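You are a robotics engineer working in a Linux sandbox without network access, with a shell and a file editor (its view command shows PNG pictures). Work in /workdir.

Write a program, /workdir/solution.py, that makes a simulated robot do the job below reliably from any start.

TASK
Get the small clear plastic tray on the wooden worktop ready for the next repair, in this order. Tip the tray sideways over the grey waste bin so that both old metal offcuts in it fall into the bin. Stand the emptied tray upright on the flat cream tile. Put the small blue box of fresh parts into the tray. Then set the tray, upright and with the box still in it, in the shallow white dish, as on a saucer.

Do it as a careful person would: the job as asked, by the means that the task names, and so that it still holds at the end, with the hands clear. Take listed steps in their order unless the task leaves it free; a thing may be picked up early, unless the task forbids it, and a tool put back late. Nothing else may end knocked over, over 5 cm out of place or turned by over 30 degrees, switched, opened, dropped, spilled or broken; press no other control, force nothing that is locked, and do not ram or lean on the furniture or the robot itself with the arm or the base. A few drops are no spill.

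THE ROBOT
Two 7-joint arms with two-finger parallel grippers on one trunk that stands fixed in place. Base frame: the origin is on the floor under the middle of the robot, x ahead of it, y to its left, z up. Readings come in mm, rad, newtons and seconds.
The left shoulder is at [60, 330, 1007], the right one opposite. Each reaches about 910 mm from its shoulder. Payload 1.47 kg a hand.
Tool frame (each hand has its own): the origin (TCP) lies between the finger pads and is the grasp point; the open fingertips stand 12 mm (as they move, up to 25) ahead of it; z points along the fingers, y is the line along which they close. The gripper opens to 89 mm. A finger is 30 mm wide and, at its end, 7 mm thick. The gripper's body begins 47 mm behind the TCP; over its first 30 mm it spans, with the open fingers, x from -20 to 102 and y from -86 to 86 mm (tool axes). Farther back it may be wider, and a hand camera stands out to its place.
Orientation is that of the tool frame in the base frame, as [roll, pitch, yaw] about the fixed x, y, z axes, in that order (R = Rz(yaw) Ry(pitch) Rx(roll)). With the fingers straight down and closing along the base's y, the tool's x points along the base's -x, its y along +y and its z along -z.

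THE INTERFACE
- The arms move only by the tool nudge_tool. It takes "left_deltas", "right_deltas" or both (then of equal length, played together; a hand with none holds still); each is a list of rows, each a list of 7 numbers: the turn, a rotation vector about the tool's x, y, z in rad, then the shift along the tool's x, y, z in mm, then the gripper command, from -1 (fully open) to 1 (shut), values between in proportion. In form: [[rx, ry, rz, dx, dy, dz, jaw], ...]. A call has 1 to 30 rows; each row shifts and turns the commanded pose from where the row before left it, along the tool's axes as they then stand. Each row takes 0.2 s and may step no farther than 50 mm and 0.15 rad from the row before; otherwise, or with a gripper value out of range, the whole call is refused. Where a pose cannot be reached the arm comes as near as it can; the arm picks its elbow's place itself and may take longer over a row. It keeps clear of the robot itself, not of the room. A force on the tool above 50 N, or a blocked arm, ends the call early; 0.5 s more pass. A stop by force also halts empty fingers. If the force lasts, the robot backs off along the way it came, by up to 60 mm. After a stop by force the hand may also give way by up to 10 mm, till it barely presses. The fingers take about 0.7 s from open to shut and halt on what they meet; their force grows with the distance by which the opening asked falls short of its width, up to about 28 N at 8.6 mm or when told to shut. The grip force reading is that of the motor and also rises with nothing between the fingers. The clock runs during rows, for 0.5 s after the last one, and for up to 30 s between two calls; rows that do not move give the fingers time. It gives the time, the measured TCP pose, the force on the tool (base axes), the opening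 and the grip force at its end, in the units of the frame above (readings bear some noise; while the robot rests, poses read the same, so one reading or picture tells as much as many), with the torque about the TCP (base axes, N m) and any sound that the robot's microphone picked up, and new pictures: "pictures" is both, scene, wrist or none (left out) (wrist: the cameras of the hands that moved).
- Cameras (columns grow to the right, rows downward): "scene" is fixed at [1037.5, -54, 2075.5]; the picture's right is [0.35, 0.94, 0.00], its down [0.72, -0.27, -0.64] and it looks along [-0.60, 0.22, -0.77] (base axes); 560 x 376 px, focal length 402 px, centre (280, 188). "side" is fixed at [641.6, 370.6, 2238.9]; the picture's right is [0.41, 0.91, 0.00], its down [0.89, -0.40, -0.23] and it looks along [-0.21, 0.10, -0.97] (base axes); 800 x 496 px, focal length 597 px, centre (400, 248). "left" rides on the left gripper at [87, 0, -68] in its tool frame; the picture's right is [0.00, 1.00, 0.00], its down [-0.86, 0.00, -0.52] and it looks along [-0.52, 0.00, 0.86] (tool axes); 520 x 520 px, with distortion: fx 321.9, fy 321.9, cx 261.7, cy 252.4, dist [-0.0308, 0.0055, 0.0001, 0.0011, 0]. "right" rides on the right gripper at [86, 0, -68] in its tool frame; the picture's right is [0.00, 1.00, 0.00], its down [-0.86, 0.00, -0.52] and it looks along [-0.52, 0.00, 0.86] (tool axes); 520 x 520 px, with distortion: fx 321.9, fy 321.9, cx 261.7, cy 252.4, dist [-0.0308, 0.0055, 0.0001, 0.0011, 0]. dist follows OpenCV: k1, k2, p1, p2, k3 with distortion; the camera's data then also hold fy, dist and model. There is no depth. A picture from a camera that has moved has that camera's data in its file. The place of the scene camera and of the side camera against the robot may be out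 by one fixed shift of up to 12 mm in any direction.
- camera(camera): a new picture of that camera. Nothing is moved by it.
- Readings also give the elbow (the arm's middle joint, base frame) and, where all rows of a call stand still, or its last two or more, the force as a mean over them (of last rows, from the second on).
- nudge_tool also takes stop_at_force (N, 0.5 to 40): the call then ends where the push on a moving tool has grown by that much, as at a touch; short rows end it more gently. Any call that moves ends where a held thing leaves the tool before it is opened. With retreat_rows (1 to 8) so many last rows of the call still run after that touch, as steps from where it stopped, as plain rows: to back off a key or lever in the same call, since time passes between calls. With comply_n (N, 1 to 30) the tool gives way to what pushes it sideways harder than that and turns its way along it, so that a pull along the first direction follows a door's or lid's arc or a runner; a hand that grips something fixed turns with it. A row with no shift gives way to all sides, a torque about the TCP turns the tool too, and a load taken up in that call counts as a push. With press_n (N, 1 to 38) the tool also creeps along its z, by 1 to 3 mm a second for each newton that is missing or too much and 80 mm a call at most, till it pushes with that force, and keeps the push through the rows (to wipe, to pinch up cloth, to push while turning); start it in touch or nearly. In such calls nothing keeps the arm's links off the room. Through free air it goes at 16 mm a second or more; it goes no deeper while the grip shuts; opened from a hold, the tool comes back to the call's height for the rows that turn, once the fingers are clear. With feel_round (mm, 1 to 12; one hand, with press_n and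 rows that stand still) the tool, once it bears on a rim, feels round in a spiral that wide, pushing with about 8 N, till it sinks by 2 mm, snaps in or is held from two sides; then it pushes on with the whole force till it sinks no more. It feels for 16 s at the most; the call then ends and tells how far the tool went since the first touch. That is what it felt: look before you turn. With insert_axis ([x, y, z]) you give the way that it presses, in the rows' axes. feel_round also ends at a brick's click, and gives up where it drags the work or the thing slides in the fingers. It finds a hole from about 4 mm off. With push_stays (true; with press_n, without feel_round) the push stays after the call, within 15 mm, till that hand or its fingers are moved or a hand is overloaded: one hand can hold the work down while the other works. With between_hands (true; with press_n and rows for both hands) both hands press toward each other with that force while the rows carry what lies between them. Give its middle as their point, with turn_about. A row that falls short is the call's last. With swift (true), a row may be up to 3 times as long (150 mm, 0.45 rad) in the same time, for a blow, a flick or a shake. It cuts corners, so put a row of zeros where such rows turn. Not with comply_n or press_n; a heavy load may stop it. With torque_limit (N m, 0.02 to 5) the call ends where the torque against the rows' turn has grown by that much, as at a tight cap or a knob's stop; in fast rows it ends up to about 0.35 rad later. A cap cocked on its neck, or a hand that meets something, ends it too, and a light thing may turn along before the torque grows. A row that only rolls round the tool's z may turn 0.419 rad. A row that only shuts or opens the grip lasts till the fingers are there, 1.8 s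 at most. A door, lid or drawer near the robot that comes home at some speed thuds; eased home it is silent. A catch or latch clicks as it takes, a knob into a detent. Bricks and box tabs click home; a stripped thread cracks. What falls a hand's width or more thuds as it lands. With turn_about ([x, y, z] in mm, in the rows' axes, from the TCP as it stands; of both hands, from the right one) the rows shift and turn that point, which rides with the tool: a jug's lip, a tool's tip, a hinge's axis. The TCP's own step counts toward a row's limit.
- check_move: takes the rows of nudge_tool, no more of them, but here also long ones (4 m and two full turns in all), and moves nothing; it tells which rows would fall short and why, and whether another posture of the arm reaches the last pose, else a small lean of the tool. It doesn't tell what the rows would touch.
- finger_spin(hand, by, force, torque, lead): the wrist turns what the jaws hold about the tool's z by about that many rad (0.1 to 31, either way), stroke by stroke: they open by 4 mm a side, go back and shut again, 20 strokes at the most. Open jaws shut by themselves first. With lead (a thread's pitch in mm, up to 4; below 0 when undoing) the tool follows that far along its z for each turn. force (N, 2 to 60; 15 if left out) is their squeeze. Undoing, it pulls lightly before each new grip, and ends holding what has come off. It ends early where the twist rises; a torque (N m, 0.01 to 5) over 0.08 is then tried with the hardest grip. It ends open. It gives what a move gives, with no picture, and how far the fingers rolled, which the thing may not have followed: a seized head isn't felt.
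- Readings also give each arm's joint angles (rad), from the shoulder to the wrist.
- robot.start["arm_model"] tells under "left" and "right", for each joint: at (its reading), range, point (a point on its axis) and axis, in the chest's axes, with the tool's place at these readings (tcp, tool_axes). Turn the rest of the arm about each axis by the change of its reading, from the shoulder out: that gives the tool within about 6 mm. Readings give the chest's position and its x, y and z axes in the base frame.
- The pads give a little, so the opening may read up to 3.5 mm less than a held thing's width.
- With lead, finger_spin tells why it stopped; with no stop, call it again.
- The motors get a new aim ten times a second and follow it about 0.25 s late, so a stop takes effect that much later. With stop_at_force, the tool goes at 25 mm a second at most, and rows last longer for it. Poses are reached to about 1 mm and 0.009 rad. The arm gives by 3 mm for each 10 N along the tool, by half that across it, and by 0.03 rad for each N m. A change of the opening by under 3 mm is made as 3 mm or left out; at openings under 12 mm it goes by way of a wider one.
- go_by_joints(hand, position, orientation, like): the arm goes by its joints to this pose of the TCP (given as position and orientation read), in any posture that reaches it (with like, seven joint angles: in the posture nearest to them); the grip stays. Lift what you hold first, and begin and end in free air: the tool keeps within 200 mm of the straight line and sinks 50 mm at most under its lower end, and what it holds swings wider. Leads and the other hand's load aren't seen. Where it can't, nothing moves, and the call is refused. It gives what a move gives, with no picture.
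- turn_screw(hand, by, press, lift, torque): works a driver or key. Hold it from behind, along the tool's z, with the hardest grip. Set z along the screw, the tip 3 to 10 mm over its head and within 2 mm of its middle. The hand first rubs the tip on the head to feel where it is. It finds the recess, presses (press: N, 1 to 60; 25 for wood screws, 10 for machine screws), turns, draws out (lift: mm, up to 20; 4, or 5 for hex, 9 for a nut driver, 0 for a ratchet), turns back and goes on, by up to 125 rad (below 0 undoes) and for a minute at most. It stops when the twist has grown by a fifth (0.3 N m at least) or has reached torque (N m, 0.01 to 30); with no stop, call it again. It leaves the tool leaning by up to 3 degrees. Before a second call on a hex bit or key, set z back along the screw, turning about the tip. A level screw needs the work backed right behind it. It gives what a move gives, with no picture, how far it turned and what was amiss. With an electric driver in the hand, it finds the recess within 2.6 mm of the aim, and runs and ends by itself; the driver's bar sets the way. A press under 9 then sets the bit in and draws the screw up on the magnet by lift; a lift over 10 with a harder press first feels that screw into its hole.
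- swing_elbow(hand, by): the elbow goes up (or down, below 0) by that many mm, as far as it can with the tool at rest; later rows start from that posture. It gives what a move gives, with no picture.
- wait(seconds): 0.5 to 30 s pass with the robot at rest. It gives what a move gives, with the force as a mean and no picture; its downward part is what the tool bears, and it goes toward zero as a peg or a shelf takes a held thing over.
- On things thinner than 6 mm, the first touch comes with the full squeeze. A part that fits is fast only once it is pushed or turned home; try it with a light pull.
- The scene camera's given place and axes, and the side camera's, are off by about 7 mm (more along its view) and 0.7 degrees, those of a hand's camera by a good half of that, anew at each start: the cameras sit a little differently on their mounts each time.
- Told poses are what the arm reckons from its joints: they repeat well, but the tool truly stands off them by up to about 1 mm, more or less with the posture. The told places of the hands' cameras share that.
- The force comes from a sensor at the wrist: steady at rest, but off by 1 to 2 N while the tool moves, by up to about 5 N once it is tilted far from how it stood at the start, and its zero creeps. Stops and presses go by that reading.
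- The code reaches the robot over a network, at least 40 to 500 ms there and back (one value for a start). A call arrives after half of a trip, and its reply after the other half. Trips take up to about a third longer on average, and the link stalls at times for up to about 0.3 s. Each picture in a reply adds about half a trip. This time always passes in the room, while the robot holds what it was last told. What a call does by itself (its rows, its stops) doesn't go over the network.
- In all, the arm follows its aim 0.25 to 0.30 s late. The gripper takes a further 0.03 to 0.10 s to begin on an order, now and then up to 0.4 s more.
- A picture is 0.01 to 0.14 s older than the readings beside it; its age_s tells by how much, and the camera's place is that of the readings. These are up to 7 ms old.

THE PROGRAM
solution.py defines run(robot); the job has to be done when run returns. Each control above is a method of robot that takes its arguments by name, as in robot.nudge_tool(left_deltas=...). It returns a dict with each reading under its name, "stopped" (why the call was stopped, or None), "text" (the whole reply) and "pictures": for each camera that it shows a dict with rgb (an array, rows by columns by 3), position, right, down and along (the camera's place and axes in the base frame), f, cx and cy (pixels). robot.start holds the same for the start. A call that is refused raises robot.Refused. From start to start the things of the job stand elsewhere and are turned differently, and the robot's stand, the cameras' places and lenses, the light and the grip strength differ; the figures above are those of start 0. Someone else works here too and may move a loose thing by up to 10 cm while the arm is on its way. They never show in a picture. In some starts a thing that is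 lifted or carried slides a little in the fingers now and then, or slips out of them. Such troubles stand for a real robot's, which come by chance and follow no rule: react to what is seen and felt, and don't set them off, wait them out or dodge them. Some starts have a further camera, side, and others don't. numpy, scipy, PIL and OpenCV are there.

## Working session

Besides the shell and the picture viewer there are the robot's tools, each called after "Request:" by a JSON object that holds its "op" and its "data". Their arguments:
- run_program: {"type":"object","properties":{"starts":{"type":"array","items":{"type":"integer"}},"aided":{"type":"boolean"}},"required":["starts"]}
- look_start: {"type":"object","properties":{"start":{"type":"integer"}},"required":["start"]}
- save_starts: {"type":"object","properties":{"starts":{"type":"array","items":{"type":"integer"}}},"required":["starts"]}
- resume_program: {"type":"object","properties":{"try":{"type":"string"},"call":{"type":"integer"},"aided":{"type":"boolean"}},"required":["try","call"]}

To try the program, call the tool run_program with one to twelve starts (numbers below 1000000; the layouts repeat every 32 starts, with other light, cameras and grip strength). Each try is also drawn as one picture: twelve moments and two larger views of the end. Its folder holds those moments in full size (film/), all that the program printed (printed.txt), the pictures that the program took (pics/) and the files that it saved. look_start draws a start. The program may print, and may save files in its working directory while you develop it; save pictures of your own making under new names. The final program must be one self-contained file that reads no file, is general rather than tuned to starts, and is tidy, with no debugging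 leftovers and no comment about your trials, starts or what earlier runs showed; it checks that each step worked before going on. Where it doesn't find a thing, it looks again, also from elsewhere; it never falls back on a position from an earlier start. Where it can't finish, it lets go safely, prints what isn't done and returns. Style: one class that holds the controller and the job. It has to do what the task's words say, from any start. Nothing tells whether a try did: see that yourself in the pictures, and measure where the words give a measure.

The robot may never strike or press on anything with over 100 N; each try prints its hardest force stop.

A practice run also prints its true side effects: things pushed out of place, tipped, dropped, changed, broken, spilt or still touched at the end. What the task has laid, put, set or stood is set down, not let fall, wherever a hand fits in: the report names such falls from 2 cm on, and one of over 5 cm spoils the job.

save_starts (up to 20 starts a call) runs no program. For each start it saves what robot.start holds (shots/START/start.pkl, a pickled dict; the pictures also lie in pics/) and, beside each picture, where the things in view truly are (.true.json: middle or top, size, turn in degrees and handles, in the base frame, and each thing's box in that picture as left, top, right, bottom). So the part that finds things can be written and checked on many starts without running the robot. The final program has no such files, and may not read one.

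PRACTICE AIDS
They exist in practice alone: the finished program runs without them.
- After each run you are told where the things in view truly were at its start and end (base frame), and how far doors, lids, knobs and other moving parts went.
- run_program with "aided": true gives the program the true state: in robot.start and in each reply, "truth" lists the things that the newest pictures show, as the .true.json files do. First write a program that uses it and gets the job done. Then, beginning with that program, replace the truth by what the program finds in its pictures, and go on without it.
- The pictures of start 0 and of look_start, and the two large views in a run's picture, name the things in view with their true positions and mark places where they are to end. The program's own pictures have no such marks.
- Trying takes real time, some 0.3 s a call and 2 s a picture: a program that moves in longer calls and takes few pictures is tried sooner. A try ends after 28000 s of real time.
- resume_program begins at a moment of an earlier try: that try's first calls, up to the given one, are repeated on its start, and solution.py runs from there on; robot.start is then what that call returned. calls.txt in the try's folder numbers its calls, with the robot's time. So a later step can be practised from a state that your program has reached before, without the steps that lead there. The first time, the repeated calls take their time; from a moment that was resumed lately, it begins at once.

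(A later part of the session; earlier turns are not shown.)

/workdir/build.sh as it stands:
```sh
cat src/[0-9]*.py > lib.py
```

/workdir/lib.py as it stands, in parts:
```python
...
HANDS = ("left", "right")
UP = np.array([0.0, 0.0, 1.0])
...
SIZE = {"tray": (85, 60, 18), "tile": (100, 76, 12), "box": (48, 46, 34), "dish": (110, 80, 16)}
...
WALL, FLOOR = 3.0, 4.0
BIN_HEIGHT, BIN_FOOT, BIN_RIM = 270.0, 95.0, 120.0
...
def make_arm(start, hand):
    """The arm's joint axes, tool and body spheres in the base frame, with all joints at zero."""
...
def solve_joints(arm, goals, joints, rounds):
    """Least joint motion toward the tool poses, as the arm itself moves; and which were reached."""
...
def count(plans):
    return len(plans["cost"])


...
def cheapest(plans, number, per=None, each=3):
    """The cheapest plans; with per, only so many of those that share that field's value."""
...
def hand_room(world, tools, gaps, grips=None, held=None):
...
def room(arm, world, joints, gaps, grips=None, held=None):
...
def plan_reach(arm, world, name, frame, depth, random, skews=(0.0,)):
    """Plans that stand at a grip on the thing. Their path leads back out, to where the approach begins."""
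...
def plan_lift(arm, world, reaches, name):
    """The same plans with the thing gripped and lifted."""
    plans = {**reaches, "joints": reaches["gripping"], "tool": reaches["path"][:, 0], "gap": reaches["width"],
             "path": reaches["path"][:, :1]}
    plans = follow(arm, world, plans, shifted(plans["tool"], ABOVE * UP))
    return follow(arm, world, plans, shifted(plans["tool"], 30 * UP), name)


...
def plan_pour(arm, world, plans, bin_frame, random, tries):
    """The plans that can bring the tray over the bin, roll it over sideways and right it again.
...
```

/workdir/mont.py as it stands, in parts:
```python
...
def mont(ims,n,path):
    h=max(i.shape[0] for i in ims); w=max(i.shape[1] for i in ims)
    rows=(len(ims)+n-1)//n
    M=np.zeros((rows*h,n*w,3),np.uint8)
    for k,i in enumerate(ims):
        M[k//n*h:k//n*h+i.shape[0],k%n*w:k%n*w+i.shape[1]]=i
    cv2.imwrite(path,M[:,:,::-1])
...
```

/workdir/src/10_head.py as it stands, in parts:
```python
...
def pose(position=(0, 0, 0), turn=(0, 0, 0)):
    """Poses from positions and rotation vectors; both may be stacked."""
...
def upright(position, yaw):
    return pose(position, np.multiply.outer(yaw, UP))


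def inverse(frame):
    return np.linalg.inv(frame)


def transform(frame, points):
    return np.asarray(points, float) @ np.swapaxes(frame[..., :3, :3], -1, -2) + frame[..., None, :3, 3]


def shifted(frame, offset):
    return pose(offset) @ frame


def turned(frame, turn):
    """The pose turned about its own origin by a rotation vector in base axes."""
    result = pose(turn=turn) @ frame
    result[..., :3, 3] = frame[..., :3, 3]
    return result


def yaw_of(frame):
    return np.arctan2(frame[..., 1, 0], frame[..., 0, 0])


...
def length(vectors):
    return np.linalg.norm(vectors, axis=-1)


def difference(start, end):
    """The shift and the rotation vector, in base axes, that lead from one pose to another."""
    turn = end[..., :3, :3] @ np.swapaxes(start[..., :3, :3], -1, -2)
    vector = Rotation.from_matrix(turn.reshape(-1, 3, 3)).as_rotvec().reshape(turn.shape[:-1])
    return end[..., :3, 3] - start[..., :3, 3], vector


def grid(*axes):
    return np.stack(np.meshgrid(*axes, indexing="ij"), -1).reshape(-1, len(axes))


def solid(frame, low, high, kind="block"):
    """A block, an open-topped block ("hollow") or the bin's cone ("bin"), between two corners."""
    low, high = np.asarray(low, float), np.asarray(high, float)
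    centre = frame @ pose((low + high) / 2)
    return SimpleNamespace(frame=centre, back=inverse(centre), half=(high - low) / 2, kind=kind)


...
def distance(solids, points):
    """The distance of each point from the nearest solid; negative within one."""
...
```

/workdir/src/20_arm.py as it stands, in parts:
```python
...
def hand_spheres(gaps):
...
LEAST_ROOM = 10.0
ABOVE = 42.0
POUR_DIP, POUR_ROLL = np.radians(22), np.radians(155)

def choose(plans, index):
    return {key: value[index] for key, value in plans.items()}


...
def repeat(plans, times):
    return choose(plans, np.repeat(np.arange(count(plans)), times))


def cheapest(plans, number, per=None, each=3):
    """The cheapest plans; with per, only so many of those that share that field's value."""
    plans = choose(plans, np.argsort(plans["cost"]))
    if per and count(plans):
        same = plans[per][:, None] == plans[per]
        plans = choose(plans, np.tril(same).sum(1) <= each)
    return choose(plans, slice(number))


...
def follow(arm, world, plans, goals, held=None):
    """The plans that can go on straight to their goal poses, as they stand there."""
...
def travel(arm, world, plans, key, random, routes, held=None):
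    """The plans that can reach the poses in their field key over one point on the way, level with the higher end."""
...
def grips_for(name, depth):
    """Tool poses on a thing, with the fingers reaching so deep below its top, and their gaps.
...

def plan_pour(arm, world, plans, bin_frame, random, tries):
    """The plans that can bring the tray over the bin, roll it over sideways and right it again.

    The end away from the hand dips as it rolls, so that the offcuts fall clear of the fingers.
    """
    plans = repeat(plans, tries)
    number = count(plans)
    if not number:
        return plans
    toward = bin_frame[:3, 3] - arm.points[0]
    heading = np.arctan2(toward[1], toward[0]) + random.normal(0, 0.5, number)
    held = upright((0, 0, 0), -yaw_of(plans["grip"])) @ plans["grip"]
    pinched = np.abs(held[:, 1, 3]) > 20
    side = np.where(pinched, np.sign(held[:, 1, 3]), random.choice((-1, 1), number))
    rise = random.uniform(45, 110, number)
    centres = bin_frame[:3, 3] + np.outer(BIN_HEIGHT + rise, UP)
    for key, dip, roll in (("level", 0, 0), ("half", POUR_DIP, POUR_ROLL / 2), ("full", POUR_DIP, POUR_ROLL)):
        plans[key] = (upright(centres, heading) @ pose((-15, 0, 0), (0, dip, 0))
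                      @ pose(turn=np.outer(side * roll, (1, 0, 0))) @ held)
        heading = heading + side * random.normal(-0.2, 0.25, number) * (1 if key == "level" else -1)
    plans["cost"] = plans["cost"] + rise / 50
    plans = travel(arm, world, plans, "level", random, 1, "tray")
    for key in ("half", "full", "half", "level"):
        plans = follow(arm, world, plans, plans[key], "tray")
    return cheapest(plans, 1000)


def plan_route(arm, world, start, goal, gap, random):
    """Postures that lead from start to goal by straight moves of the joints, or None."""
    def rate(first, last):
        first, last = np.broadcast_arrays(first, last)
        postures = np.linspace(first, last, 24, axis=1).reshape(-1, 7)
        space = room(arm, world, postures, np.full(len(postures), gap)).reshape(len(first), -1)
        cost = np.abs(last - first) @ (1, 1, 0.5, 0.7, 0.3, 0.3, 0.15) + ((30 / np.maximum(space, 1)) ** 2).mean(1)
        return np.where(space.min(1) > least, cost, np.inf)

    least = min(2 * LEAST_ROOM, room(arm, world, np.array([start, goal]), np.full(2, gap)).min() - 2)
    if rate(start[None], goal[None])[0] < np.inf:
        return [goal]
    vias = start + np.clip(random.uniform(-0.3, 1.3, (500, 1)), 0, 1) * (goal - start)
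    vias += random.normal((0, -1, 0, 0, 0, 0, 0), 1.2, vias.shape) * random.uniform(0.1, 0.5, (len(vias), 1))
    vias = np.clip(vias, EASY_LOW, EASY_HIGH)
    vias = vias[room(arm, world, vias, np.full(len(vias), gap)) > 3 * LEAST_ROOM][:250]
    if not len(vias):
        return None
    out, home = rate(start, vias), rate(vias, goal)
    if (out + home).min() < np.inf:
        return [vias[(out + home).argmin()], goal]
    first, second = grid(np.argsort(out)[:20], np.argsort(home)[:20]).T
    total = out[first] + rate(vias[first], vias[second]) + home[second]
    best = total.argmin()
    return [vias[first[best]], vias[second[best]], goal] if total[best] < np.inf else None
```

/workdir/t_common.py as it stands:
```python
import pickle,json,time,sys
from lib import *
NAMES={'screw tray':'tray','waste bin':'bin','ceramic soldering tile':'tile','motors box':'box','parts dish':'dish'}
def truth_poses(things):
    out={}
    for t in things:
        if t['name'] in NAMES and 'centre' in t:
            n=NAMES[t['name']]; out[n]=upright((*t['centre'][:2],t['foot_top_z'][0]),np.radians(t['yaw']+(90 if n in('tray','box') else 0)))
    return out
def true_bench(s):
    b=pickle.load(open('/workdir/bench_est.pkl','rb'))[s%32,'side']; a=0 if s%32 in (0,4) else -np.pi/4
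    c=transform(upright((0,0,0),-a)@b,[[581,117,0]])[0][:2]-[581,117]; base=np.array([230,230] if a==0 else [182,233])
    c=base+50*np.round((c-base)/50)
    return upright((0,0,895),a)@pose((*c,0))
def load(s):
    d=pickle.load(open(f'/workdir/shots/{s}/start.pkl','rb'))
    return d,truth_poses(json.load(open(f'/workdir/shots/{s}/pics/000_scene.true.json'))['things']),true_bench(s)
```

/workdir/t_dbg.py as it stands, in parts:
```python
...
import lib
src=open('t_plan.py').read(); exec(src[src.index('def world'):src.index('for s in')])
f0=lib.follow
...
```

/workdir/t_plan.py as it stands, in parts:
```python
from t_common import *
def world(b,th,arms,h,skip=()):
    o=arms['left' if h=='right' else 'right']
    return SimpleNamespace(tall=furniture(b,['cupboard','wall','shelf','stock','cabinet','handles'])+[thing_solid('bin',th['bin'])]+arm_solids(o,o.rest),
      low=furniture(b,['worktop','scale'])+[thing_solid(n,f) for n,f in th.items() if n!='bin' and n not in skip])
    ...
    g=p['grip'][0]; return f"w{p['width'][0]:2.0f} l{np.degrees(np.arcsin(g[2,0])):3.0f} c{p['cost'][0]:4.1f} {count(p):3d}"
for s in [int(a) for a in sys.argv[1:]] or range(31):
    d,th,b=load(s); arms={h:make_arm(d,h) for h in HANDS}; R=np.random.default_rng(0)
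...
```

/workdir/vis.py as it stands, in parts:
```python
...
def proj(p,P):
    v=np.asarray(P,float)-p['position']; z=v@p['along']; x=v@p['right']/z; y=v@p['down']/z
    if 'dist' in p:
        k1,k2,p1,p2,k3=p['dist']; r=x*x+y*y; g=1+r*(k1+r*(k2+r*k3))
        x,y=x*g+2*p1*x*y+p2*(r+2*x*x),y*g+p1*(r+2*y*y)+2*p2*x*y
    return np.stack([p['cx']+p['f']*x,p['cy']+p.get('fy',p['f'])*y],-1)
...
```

```bash
cd /workdir; sh build.sh; cat > t_dbg2.py <<'EOF'
from t_common import *
import lib
src=open('t_plan.py').read(); exec(src[src.index('def world'):src.index('for s in')])
f0=lib.follow
def f(arm,w,p,g,held=None):
    r=f0(arm,w,p,g,held); print(count(p),'>',count(r),end='; '); 
    if count(p) and not count(r):
        g=np.broadcast_to(g,p['tool'].shape)
        j,ok=solve_joints(arm,g,p['joints'],30)
        print('\n end reach',ok.sum(),'hand room',np.percentile(hand_room(w,g,p['gap'],p['grip'],held),[0,50,100]).round(),'room',np.percentile(room(arm,w,j,p['gap'],p['grip'],held),[0,50,100]).round())
        print(p['joints'][:6].round(2)); print(j[:6].round(2))
    return r
lib.follow=f
for s in (3,6,17):
    d,th,b=load(s); arms={h:make_arm(d,h) for h in HANDS}; R=np.random.default_rng(0); h='right'; a=arms[h]
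    r=plan_reach(a,world(b,th,arms,h),'tray',th['tray'],14,R); w=world(b,th,arms,h,['tray'])
    p=plan_lift(a,w,cheapest(r,100,'kind',4),'tray'); print(); p=plan_pour(a,w,p,th['bin'],R,10); print()
EOF
python t_dbg2.py
```

```text
342 > 342; 342 > 334; 100 > 100; 100 > 100; 
1000 > 222; 222 > 197; 197 > 157; 157 > 0; 
 end reach 125 hand room [-47. -21.   3.] room [-61. -21.  79.]
[[-0.1  -0.29  0.63  1.98  1.35  0.61  0.47]
 [-0.11  0.45  0.62  1.23  0.95  1.5   0.23]
 [ 0.11 -0.07  0.32  1.79  1.21  0.99  0.25]
 [ 0.56 -0.1   0.43  1.82 -1.12  0.87 -0.32]
 [ 0.03 -0.13  0.42  1.83  1.22  0.9   0.31]
 [ 0.51 -0.24  0.1   1.98  1.18  0.58  0.51]]
[[ 0.25 -0.11  0.49  2.39  2.9   1.29 -0.46]
 [-0.35  0.02  0.9   2.32  2.67  1.42 -0.09]
 [ 0.26 -0.17  0.37  2.34  2.86  1.07 -0.13]
 [ 0.38 -0.19  0.41  2.33 -2.9   1.    0.37]
 [ 0.17 -0.14  0.38  2.3   2.63  1.15  0.07]
 [ 0.78 -0.14 -0.06  2.39  2.9   1.25 -0.43]]
0 > 0; 0 > 0; 
310 > 280; 280 > 255; 100 > 100; 100 > 100; 
1000 > 257; 257 > 219; 219 > 155; 155 > 0; 
 end reach 102 hand room [-47. -24.  -0.] room [-49. -24.  19.]
[[-0.18  0.3   0.7   1.45  1.02  1.16  0.28]
 [ 0.43 -0.13  0.35  2.07  0.36 -0.01 -2.12]
 [ 0.73 -0.06  0.16  1.79 -1.14  0.63 -0.49]
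 [ 0.1   0.16  0.37  1.48  1.09  1.11  0.32]
 [ 0.3  -0.13  0.42  1.93  0.91  0.26  0.82]
 [ 0.44 -0.12  0.29  1.96  1.01  0.25  0.69]]
[[-0.36  0.19  0.97  2.18  2.63  1.32 -0.21]
 [ 0.04  0.74  0.63  1.82 -0.8  -1.3  -2.48]
 [ 0.64  0.    0.05  2.26 -2.9   1.28  0.64]
 [ 0.25 -0.09  0.49  2.2   2.9   0.96 -0.49]
 [ 1.08  0.53 -0.04  1.81  0.77 -1.3   2.14]
 [ 0.13 -0.02  0.78  2.38  2.9   1.31 -0.84]]
0 > 0; 0 > 0; 
360 > 354; 354 > 315; 100 > 100; 100 > 100; 
1000 > 278; 278 > 224; 224 > 180; 180 > 0; 
 end reach 119 hand room [-47. -25.  -4.] room [-47. -25.  46.]
[[ 0.17  0.14  0.38  1.6   1.18  0.92  0.31]
 [ 0.64  0.2   0.51  1.52 -1.32  1.13 -0.28]
 [-0.07  0.43  0.68  1.27  0.93  1.25  0.33]
 [ 0.58  0.06  0.44  1.67 -1.24  0.88 -0.36]
 [ 0.36 -0.08  0.37  2.   -0.37  0.01 -1.41]
 [ 0.43 -0.04  0.45  1.79 -1.15  0.55 -0.5 ]]
[[ 0.03  0.48  0.5   1.78  2.08  1.52  0.28]
 [ 0.6   0.16  0.32  2.12 -2.81  1.34  0.12]
 [-0.4   0.38  1.03  2.02  2.31  1.27 -0.07]
 [ 0.55  0.07  0.24  2.2  -2.9   1.26  0.45]
 [ 0.06  0.73  0.76  1.9  -0.56 -1.3  -2.78]
 [ 0.42  0.08  0.42  2.18 -2.9   1.26  0.32]]
0 > 0; 0 > 0; 
```

```bash
cd /workdir; cat > /tmp/m.py <<'EOF'
import sys; sys.path.insert(0,'/workdir')
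from t_common import *
import vis, mont
ims=[]
for s in (0,3,24,29):
    d,th,b=load(s)
    for c in ('scene','side'):
        p=d['pictures'][c]; im=p['rgb'].copy()
        for lo,hi in (((-90,-30,807),(-30,30,1450)),((-130,-70,1400),(20,70,1560)),((-110,-440,770),(140,440,807))):
            P=grid(*zip(lo,hi)); uv=vis.proj(p,P).astype(int)
            for i in range(8):
                for j in (1,2,4):
                    if not i&j: cv2.line(im,tuple(map(int,uv[i])),tuple(map(int,uv[i|j])),(255,0,0),1)
        ims.append(cv2.resize(im,(560,376)))
mont.mont(ims,3,'view/mast.png')
EOF
python /tmp/m.py
```

```text
(no output)
```

View /workdir/view/mast.png

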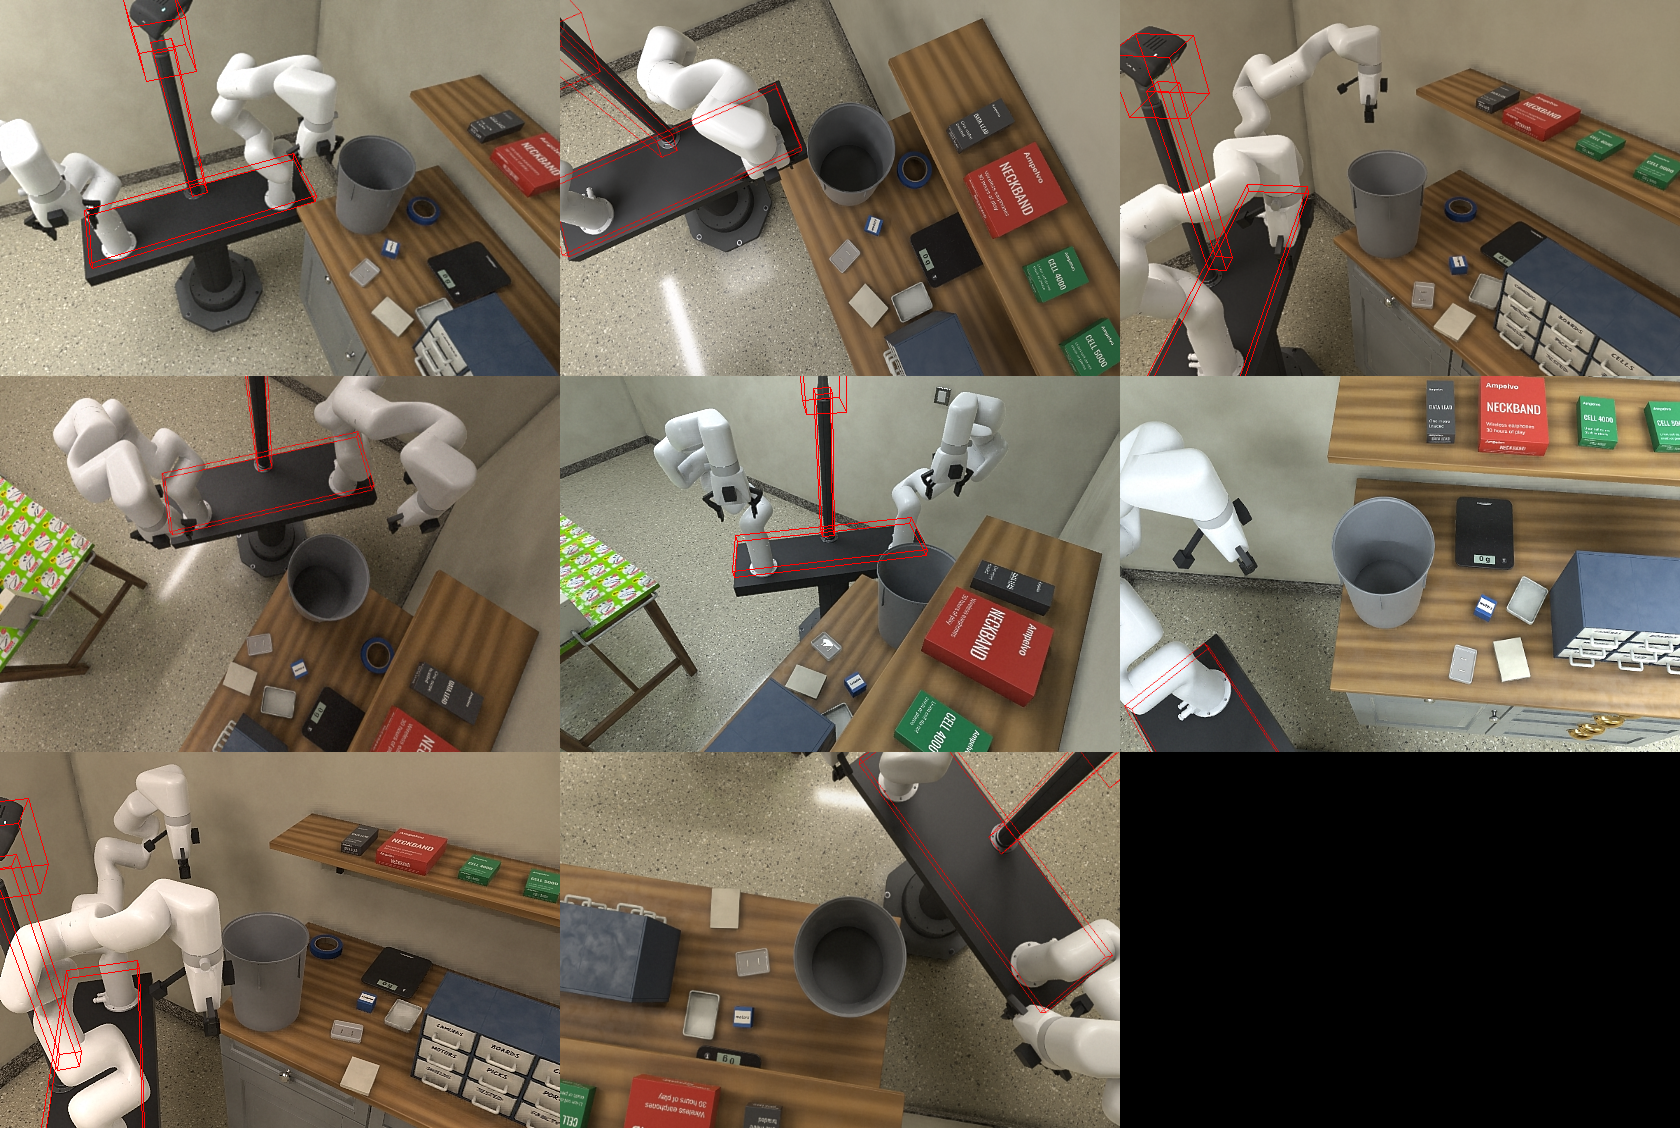

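```bash
cd /workdir; python - <<'EOF'
s=open('src/20_arm.py').read()
a=s.index('def plan_pour'); b=s.index('def plan_route')
new='''def plan_pour(arm, world, plans, bin_frame, random, tries):
    """The plans that can bring the tray over the bin, tip it onto its side and right it again.

    It tips about the rim of a wall that no finger holds, so that the offcuts fall clear of the hand.
    """
    plans = repeat(plans, 6 * tries)
    number = count(plans)
    if not number:
        return plans
    side = random.choice((-1, 1), number)
    lip = np.column_stack([side * np.where(plans["width"] > WALL, *SIZE["tray"][:2]) / 2, 0 * side, 0 * side + 18])
    across = upright((0, 0, 0), np.arctan2(plans["grip"][:, 0, 1], -plans["grip"][:, 1, 1]))
    held = inverse(across @ pose(lip)) @ plans["grip"]
    spots = random.uniform((-30, -30, 30), (30, 30, 170), (number, 3))
    heading = yaw_of(plans["tool"] @ inverse(held)) + random.normal(0, 1.0, number)
    swing = random.normal(0, 0.6, number)
    for key, share in (("level", 0), ("half", 0.5), ("full", 1)):
        tipped = pose(turn=np.outer(side * share * POUR_TILT, (0, 1, 0))) @ held
        plans[key] = upright(bin_frame[:3, 3] + BIN_HEIGHT * UP + spots, heading + share * swing) @ tipped
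    spheres = hand_spheres(plans["gap"])
    below = distance([solid(np.eye(4), (-8, -35, -400), (8, 35, -15))], transform(tipped, spheres[..., :3]))
    plans["cost"] = plans["cost"] + spots[:, 2] / 60 + length(spots[:, :2]) / 80 + swing ** 2 / 2
    plans = choose(plans, (below > spheres[..., 3]).all(1))
    if count(plans):
        plans = choose(plans, hand_room(world, plans["full"], plans["gap"], plans["grip"], "tray") > 2 * LEAST_ROOM)
    plans = travel(arm, world, cheapest(plans, 1500, "origin", tries), "level", random, 1, "tray")
    for key in ("half", "full", "half", "level"):
        plans = follow(arm, world, plans, plans[key], "tray")
    return cheapest(plans, 1000)


'''
s=s[:a]+new+s[b:]
s=s.replace("POUR_DIP, POUR_ROLL = np.radians(22), np.radians(155)","POUR_TILT = np.radians(130)")
s=s.replace('''        same = plans[per][:, None] == plans[per]
        plans = choose(plans, np.tril(same).sum(1) <= each)
''','''        order = np.argsort(plans[per], kind="stable")
        rank = np.arange(len(order)) - np.searchsorted(plans[per][order], plans[per][order])
        plans = choose(plans, np.sort(order[rank < each]))
''')
open('src/20_arm.py','w').write(s)
EOF
sh build.sh; python t_dbg2.py; timeout 550 python t_plan.py 0 1 2 3 4 5 6 7 8 9 10
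```

```text
342 > 342; 342 > 334; 100 > 100; 100 > 100; 
818 > 160; 160 > 87; 87 > 0; 
 end reach 0 hand room [ 71. 110. 156.] room [-8. 37. 73.]
[[ 0.2   0.12  0.45  1.19  0.17  1.57 -0.66]
 [-0.78 -1.25  0.95  2.08  1.3   0.91 -0.37]
 [-0.1  -0.59  0.64  2.18  1.02  0.56 -0.81]
 [-0.52 -0.76  1.19  2.17  1.04  0.16 -0.34]
 [-0.69 -1.14  1.05  1.93  0.76  0.82  0.22]
 [-0.58 -0.94  0.96  2.08  1.17  0.72 -0.52]]
[[ 1.05  0.85 -0.79  0.35 -0.02  2.57 -0.96]
 [-2.22 -0.37  2.86  0.86  0.13  1.94  0.58]
 [ 0.63  0.63  0.35  0.35 -0.2   2.23  0.16]
 [-2.03 -0.45  2.58  0.85  0.18  1.82  0.58]
 [-2.25 -0.65  2.71  0.35  0.34  2.21  0.69]
 [-2.26 -0.66  2.68  0.35  0.34  2.21  0.33]]
0 > 0; 0 > 0; 0 > 0; 
310 > 280; 280 > 255; 100 > 100; 100 > 100; 
714 > 139; 139 > 44; 44 > 0; 
 end reach 0 hand room [ 47.  91. 129.] room [-9. 12. 46.]
[[-0.91 -1.07  1.14  1.73  0.69  0.85  0.33]
 [-0.44 -0.35  1.07  1.97  0.13  0.32  0.21]
 [-0.56 -0.61  1.2   1.85 -0.12  0.66  0.81]
 [-0.23 -0.17  0.83  1.9   0.94  0.48 -0.96]
 [-0.31 -0.53  0.95  2.06  0.18  0.39  0.28]
 [-0.68 -0.77  1.19  1.81  0.19  0.7   0.61]]
[[-2.21 -0.4   2.8   0.85  0.18  1.88  0.71]
 [-2.3  -0.42  2.89  0.85  0.15  1.83  0.5 ]
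 [-2.36 -0.65  2.9   0.36  0.21  2.12  0.94]
 [ 0.49  0.45  0.37  0.86 -0.12  1.8   0.5 ]
 [ 0.58  0.69  0.55  0.35 -0.32  2.15  0.88]
 [-2.32 -0.66  2.76  0.35  0.33  2.16  0.75]]
0 > 0; 0 > 0; 0 > 0; 
360 > 354; 354 > 315; 100 > 100; 100 > 100; 
893 > 220; 220 > 25; 25 > 0; 
 end reach 0 hand room [ 46. 107. 145.] room [-8. -4. 11.]
[[ 0.69  0.54  0.22  0.49 -0.1   1.77 -0.08]
 [ 0.93  0.3   0.22  1.21 -0.92  1.43  1.37]
 [ 0.68  0.33  0.68  1.31 -1.25  1.57  1.58]
 [ 0.97  0.33  0.25  1.18 -1.11  1.42  1.4 ]
 [ 0.94  0.23  0.27  1.38 -1.11  1.42  1.51]
 [ 0.79  0.48  0.41  0.67 -0.55  1.61  0.65]]
[[ 0.58  0.48  0.33  0.85 -0.01  2.26  0.23]
 [ 0.53  0.77  0.62  0.35 -0.21  2.07  1.39]
 [ 0.63  0.72  0.51  0.35 -0.28  2.08  1.26]
 [ 0.65  0.7   0.45  0.35 -0.24  2.03  1.2 ]
 [ 0.65  0.71  0.41  0.35 -0.21  2.07  1.41]
 [ 0.16  0.63  1.03  0.85  0.02  1.91  1.25]]
0 > 0; 0 > 0; 0 > 0; 
 0 l pour w60 l 60 c 2.9  14 0.7s | dish w 3 l-30 c 6.1  21 0.1s | box  73 w48 l 50 c-0.1  39 0.2s
 0 r pour    none         0.0s | dish    none         0.0s | box   0    none         0.0s
 1 l pour    none         0.0s | dish    none         0.0s | box   0    none         0.0s
 1 r pour    none         0.0s | dish    none         0.0s | box 155 w48 l 40 c-0.2  32 0.2s
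 2 l pour    none         0.0s | dish    none         0.0s | box   0    none         0.0s
 2 r pour    none         0.0s | dish w 3 l 40 c 1.8 147 0.3s | box 190 w46 l 50 c-0.5  42 0.3s
 3 l pour    none         0.0s | dish    none         0.0s | box   0    none         0.0s
 3 r pour    none         0.6s | dish w 3 l 40 c 1.4  98 0.2s | box  40 w46 l 20 c-0.2  33 0.1s
 4 l pour    none         0.1s | dish w60 l 50 c 1.2  89 0.3s | box  15 w46 l 30 c 1.8  19 0.2s
 4 r pour    none         0.0s | dish    none         0.0s | box   0    none         0.0s
 5 l pour    none         0.0s | dish    none         0.0s | box   0    none         0.0s
 5 r pour    none         0.4s | dish w60 l 40 c 0.7 157 0.3s | box  80 w48 l 50 c-0.7  93 0.3s
 6 l pour    none         0.0s | dish    none         0.0s | box   0    none         0.0s
 6 r pour    none         0.6s | dish    none         0.0s | box  40 w46 l 40 c-0.9  36 0.2s
 7 l pour    none         0.1s | dish    none         0.0s | box   0    none         0.0s
 7 r pour    none         0.5s | dish    none         0.0s | box  68 w46 l 50 c-0.3  39 0.2s
 8 l pour    none         0.0s | dish    none         0.0s | box   0    none         0.0s
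 8 r pour    none         0.3s | dish w60 l 30 c-0.7 325 0.5s | box   0    none         0.0s
 9 l pour    none         0.0s | dish    none         0.0s | box   0    none         0.0s
 9 r pour    none         0.6s | dish w60 l 50 c 1.4  27 0.1s | box  80 w48 l 40 c-0.2  16 0.2s
10 l pour    none         0.3s | dish    none         0.0s | box  20    none         0.1s
10 r pour    none         0.6s | dish w 3 l 40 c 1.1 132 0.2s | box  20 w48 l 70 c 2.1  19 0.1s
```

```bash
cd /workdir; python - <<'EOF'
s=open('src/20_arm.py').read()
a=s.index('def plan_pour'); b=s.index('def plan_route')
new='''def plan_pour(arm, world, plans, bin_frame, random, tries):
    """The plans that can bring the tray over the bin, tip it over sideways and right it again.

    It tips toward a corner away from the hand, so that the offcuts fall clear of the fingers.
    """
    plans = repeat(plans, 6 * tries)
    number = count(plans)
    if not number:
        return plans
    grips = plans["grip"]
    closing = np.arctan2(grips[:, 1, 1], grips[:, 0, 1])
    side = np.where(plans["width"] > WALL, random.choice((-1, 1), number), -np.sign(grips[:, 0, 3] * grips[:, 0, 1]))
    spout = closing + np.pi / 2 + side * -random.uniform(0.7, 1.15, number)
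    lip = np.column_stack([40 * np.cos(spout), 36 * np.sin(spout), np.full(number, SIZE["tray"][2])])
    held = inverse(upright(lip, spout)) @ grips
    spots = random.uniform((-25, -25, 30), (25, 25, 170), (number, 3))
    toward = bin_frame[:3, 3] - arm.points[0]
    for key, share in (("level", 0), ("full", 1)):
        tipped = pose(turn=(0, share * POUR_TILT, 0)) @ held
        pointing = np.arctan2(tipped[:, 1, 2], tipped[:, 0, 2]) if share else yaw_of(held)
        heading = np.arctan2(toward[1], toward[0]) + random.normal(0, 0.5, number) - pointing
        place = bin_frame[:3, 3] + BIN_HEIGHT * UP + np.minimum(spots, (99, 99, 60 + 200 * share))
        plans[key] = upright(place, heading) @ tipped
    shift, turn = difference(plans["level"], plans["full"])
    plans["half"] = shifted(turned(plans["level"], turn / 2), shift / 2)
    plans["cost"] = plans["cost"] + spots[:, 2] / 60 + length(spots[:, :2]) / 80
    plans = choose(plans, hand_room(world, plans["full"], plans["gap"], plans["grip"], "tray") > 2 * LEAST_ROOM)
    plans = travel(arm, world, cheapest(plans, 1500, "origin", tries), "level", random, 1, "tray")
    for key in ("half", "full", "half", "level"):
        plans = follow(arm, world, plans, plans[key], "tray")
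    return cheapest(plans, 1000)


'''
s=s[:a]+new+s[b:]
open('src/20_arm.py','w').write(s)
EOF
sh build.sh; python - <<'EOF'
from t_common import *
g=grips_for('tray',14)
for i in (5,27,49,60,71,82):
    G=g['grip'][i]; print(G[:3].round(2).tolist(), g['width'][i], np.degrees(np.arctan2(G[1,1],G[0,1])), np.degrees(yaw_of(G)))
EOF
```

```text
[[0.94, -0.0, 0.34, 4.43], [0.0, -1.0, -0.0, 0.0], [0.34, 0.0, -0.94, 28.71]] 60.0 -90.0 0.0
[[-0.94, 0.0, -0.34, -4.43], [0.0, 1.0, 0.0, -0.0], [0.34, 0.0, -0.94, 28.71]] 60.0 90.0 180.0
[[0.0, 1.0, 0.0, -41.0], [0.94, -0.0, 0.34, 3.18], [0.34, 0.0, -0.94, 32.14]] 3.0 -1.5122074645813518e-14 89.99999999999999
[[0.0, 1.0, 0.0, 41.0], [0.94, -0.0, 0.34, 3.18], [0.34, 0.0, -0.94, 32.14]] 3.0 -1.5122074645813518e-14 89.99999999999999
[[0.0, -1.0, -0.0, -41.0], [-0.94, -0.0, -0.34, -3.18], [0.34, 0.0, -0.94, 32.14]] 3.0 -180.0 -89.99999999999999
[[0.0, -1.0, -0.0, 41.0], [-0.94, -0.0, -0.34, -3.18], [0.34, 0.0, -0.94, 32.14]] 3.0 -180.0 -89.99999999999999
```

```bash
cd /workdir; python t_dbg2.py | head -30; timeout 550 python t_plan.py | grep -v 'pour    none         0.0s | dish    none         0.0s | box   0'
```

```text
342 > 342; 342 > 334; 100 > 100; 100 > 100; 
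1000 > 303; 303 > 274; 274 > 241; 241 > 163; 163 > 155; 155 > 155; 
310 > 280; 280 > 255; 100 > 100; 100 > 100; 
934 > 340; 340 > 275; 275 > 225; 225 > 138; 138 > 132; 132 > 132; 
360 > 354; 354 > 315; 100 > 100; 100 > 100; 
998 > 353; 353 > 277; 277 > 238; 238 > 114; 114 > 113; 113 > 113; 
 0 l pour w60 l 30 c 3.4   7 0.9s | dish w 3 l-20 c 6.1  11 0.1s | box  75 w48 l 30 c 1.8  29 0.2s
 1 r pour    none         0.0s | dish    none         0.0s | box 155 w48 l 40 c-0.2  32 0.2s
 2 r pour w60 l 60 c10.7   5 0.2s | dish w 3 l 40 c 1.7 142 0.2s | box 190 w46 l 50 c-0.4  49 0.2s
 3 r pour w60 l 60 c 2.4 237 1.4s | dish w 3 l 40 c 1.4 103 0.2s | box  40 w46 l 20 c-0.3  31 0.1s
 4 l pour    none         0.1s | dish w60 l 50 c 0.6 100 0.2s | box  18 w46 l 30 c 1.8  14 0.1s
 5 r pour w60 l 40 c 3.2 181 1.1s | dish w60 l 40 c 0.5 160 0.3s | box  80 w48 l 50 c-0.7  78 0.2s
 6 r pour w60 l 40 c 2.5 253 1.3s | dish    none         0.0s | box  40 w46 l 40 c-0.9  42 0.1s
 7 l pour    none         0.1s | dish    none         0.0s | box   0    none         0.0s
 7 r pour w60 l 30 c 8.4   7 0.7s | dish    none         0.0s | box  70 w46 l 50 c-0.3  38 0.1s
 8 r pour w60 l 40 c 4.5  10 0.4s | dish w60 l 20 c-0.7 322 0.4s | box   0    none         0.0s
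 9 r pour w60 l 50 c 3.6 134 1.2s | dish w60 l 50 c 1.4  24 0.1s | box  80 w48 l 40 c-0.2  15 0.1s
10 l pour w60 l 50 c 5.0   7 0.5s | dish    none         0.0s | box  20    none         0.1s
10 r pour w60 l 30 c 3.0 143 1.0s | dish w 3 l 40 c 1.1 138 0.2s | box  20 w48 l 70 c 2.3  16 0.1s
11 r pour w60 l 30 c 7.7   3 0.4s | dish w60 l 50 c 0.3 110 0.2s | box  30 w48 l 60 c 0.8  26 0.1s
12 r pour    none         0.1s | dish w 3 l 60 c 4.1  59 0.1s | box  50 w46 l 30 c-1.0  41 0.1s
13 r pour w60 l 40 c 3.1 157 0.8s | dish w60 l 30 c 0.1 111 0.2s | box   0    none         0.0s
14 l pour    none         0.0s | dish    none         0.0s | box   3    none         0.0s
14 r pour w60 l 30 c 6.3   4 0.6s | dish w 3 l 40 c 2.4  52 0.1s | box   0    none         0.0s
15 l pour    none         0.0s | dish    none         0.0s | box  45    none         0.1s
15 r pour    none         0.2s | dish w 3 l 40 c 2.1  80 0.2s | box   0    none         0.0s
16 r pour w60 l 60 c 3.5 120 0.8s | dish w 3 l 50 c 5.4  16 0.1s | box  30 w48 l 40 c 1.5  41 0.1s
17 l pour w60 l 50 c 5.0  10 0.6s | dish    none         0.0s | box   0    none         0.0s
17 r pour w60 l 30 c 2.8 223 1.4s | dish w60 l 30 c-1.1 318 0.4s | box 110 w48 l 30 c-1.0  97 0.2s
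18 l pour    none         0.0s | dish    none         0.0s | box  30    none         0.0s
18 r pour w60 l 60 c 3.2 156 1.1s | dish w 3 l 40 c 3.4  72 0.2s | box 143 w48 l 40 c-0.6  73 0.3s
19 l pour    none         0.2s | dish    none         0.0s | box   0    none         0.0s
19 r pour w60 l 30 c 3.8  57 1.0s | dish    none         0.0s | box   0    none         0.0s
20 r pour w60 l 40 c 3.3 164 1.4s | dish w60 l 50 c 3.6 106 0.2s | box  10    none         0.0s
21 r pour    none         0.2s | dish w 3 l 40 c 1.1 155 0.3s | box  60 w46 l 40 c-1.0  63 0.2s
22 l pour    none         0.6s | dish    none         0.1s | box   0    none         0.0s
22 r pour w60 l 40 c 2.5 140 1.2s | dish w 3 l 40 c 1.3 213 0.3s | box  20 w48 l 50 c 1.2  30 0.1s
23 r pour w60 l 40 c 2.3 138 1.3s | dish w 3 l 50 c 2.1  48 0.1s | box  30 w48 l 60 c-0.2  31 0.1s
24 l pour w60 l 60 c 6.9   3 0.3s | dish    none         0.0s | box  30 w46 l 50 c 2.2  10 0.1s
24 r pour w60 l 40 c 3.0  97 1.0s | dish w60 l 60 c 1.3 104 0.2s | box  72 w46 l 30 c-1.0  80 0.1s
25 l pour    none         0.0s | dish    none         0.0s | box   6    none         0.1s
25 r pour w60 l 50 c 3.5 125 0.7s | dish w 3 l 50 c 4.2  22 0.1s | box 250 w46 l 30 c-0.4 106 0.3s
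26 r pour w60 l 40 c 4.8  14 0.6s | dish w 3 l 30 c 2.1 201 0.3s | box   0    none         0.0s
27 l pour    none         0.1s | dish    none         0.1s | box   0    none         0.0s
27 r pour w60 l 40 c 2.5 122 0.8s | dish w 3 l 40 c 1.2 220 0.3s | box  60 w46 l 40 c-0.8  44 0.1s
28 l pour w60 l 50 c 8.7   1 0.4s | dish    none         0.0s | box   0    none         0.0s
28 r pour w60 l 40 c 4.5 134 0.9s | dish w 3 l 40 c 1.6 126 0.2s | box  40 w48 l 50 c-0.6  55 0.1s
29 r pour    none         0.1s | dish w60 l 70 c 6.3  42 0.1s | box  60 w46 l 40 c-0.2  46 0.1s
30 l pour    none         0.1s | dish    none         0.0s | box  20    none         0.0s
30 r pour    none         0.0s | dish w60 l 60 c 2.9  97 0.2s | box  29 w48 l 50 c 2.4  15 0.1s
```

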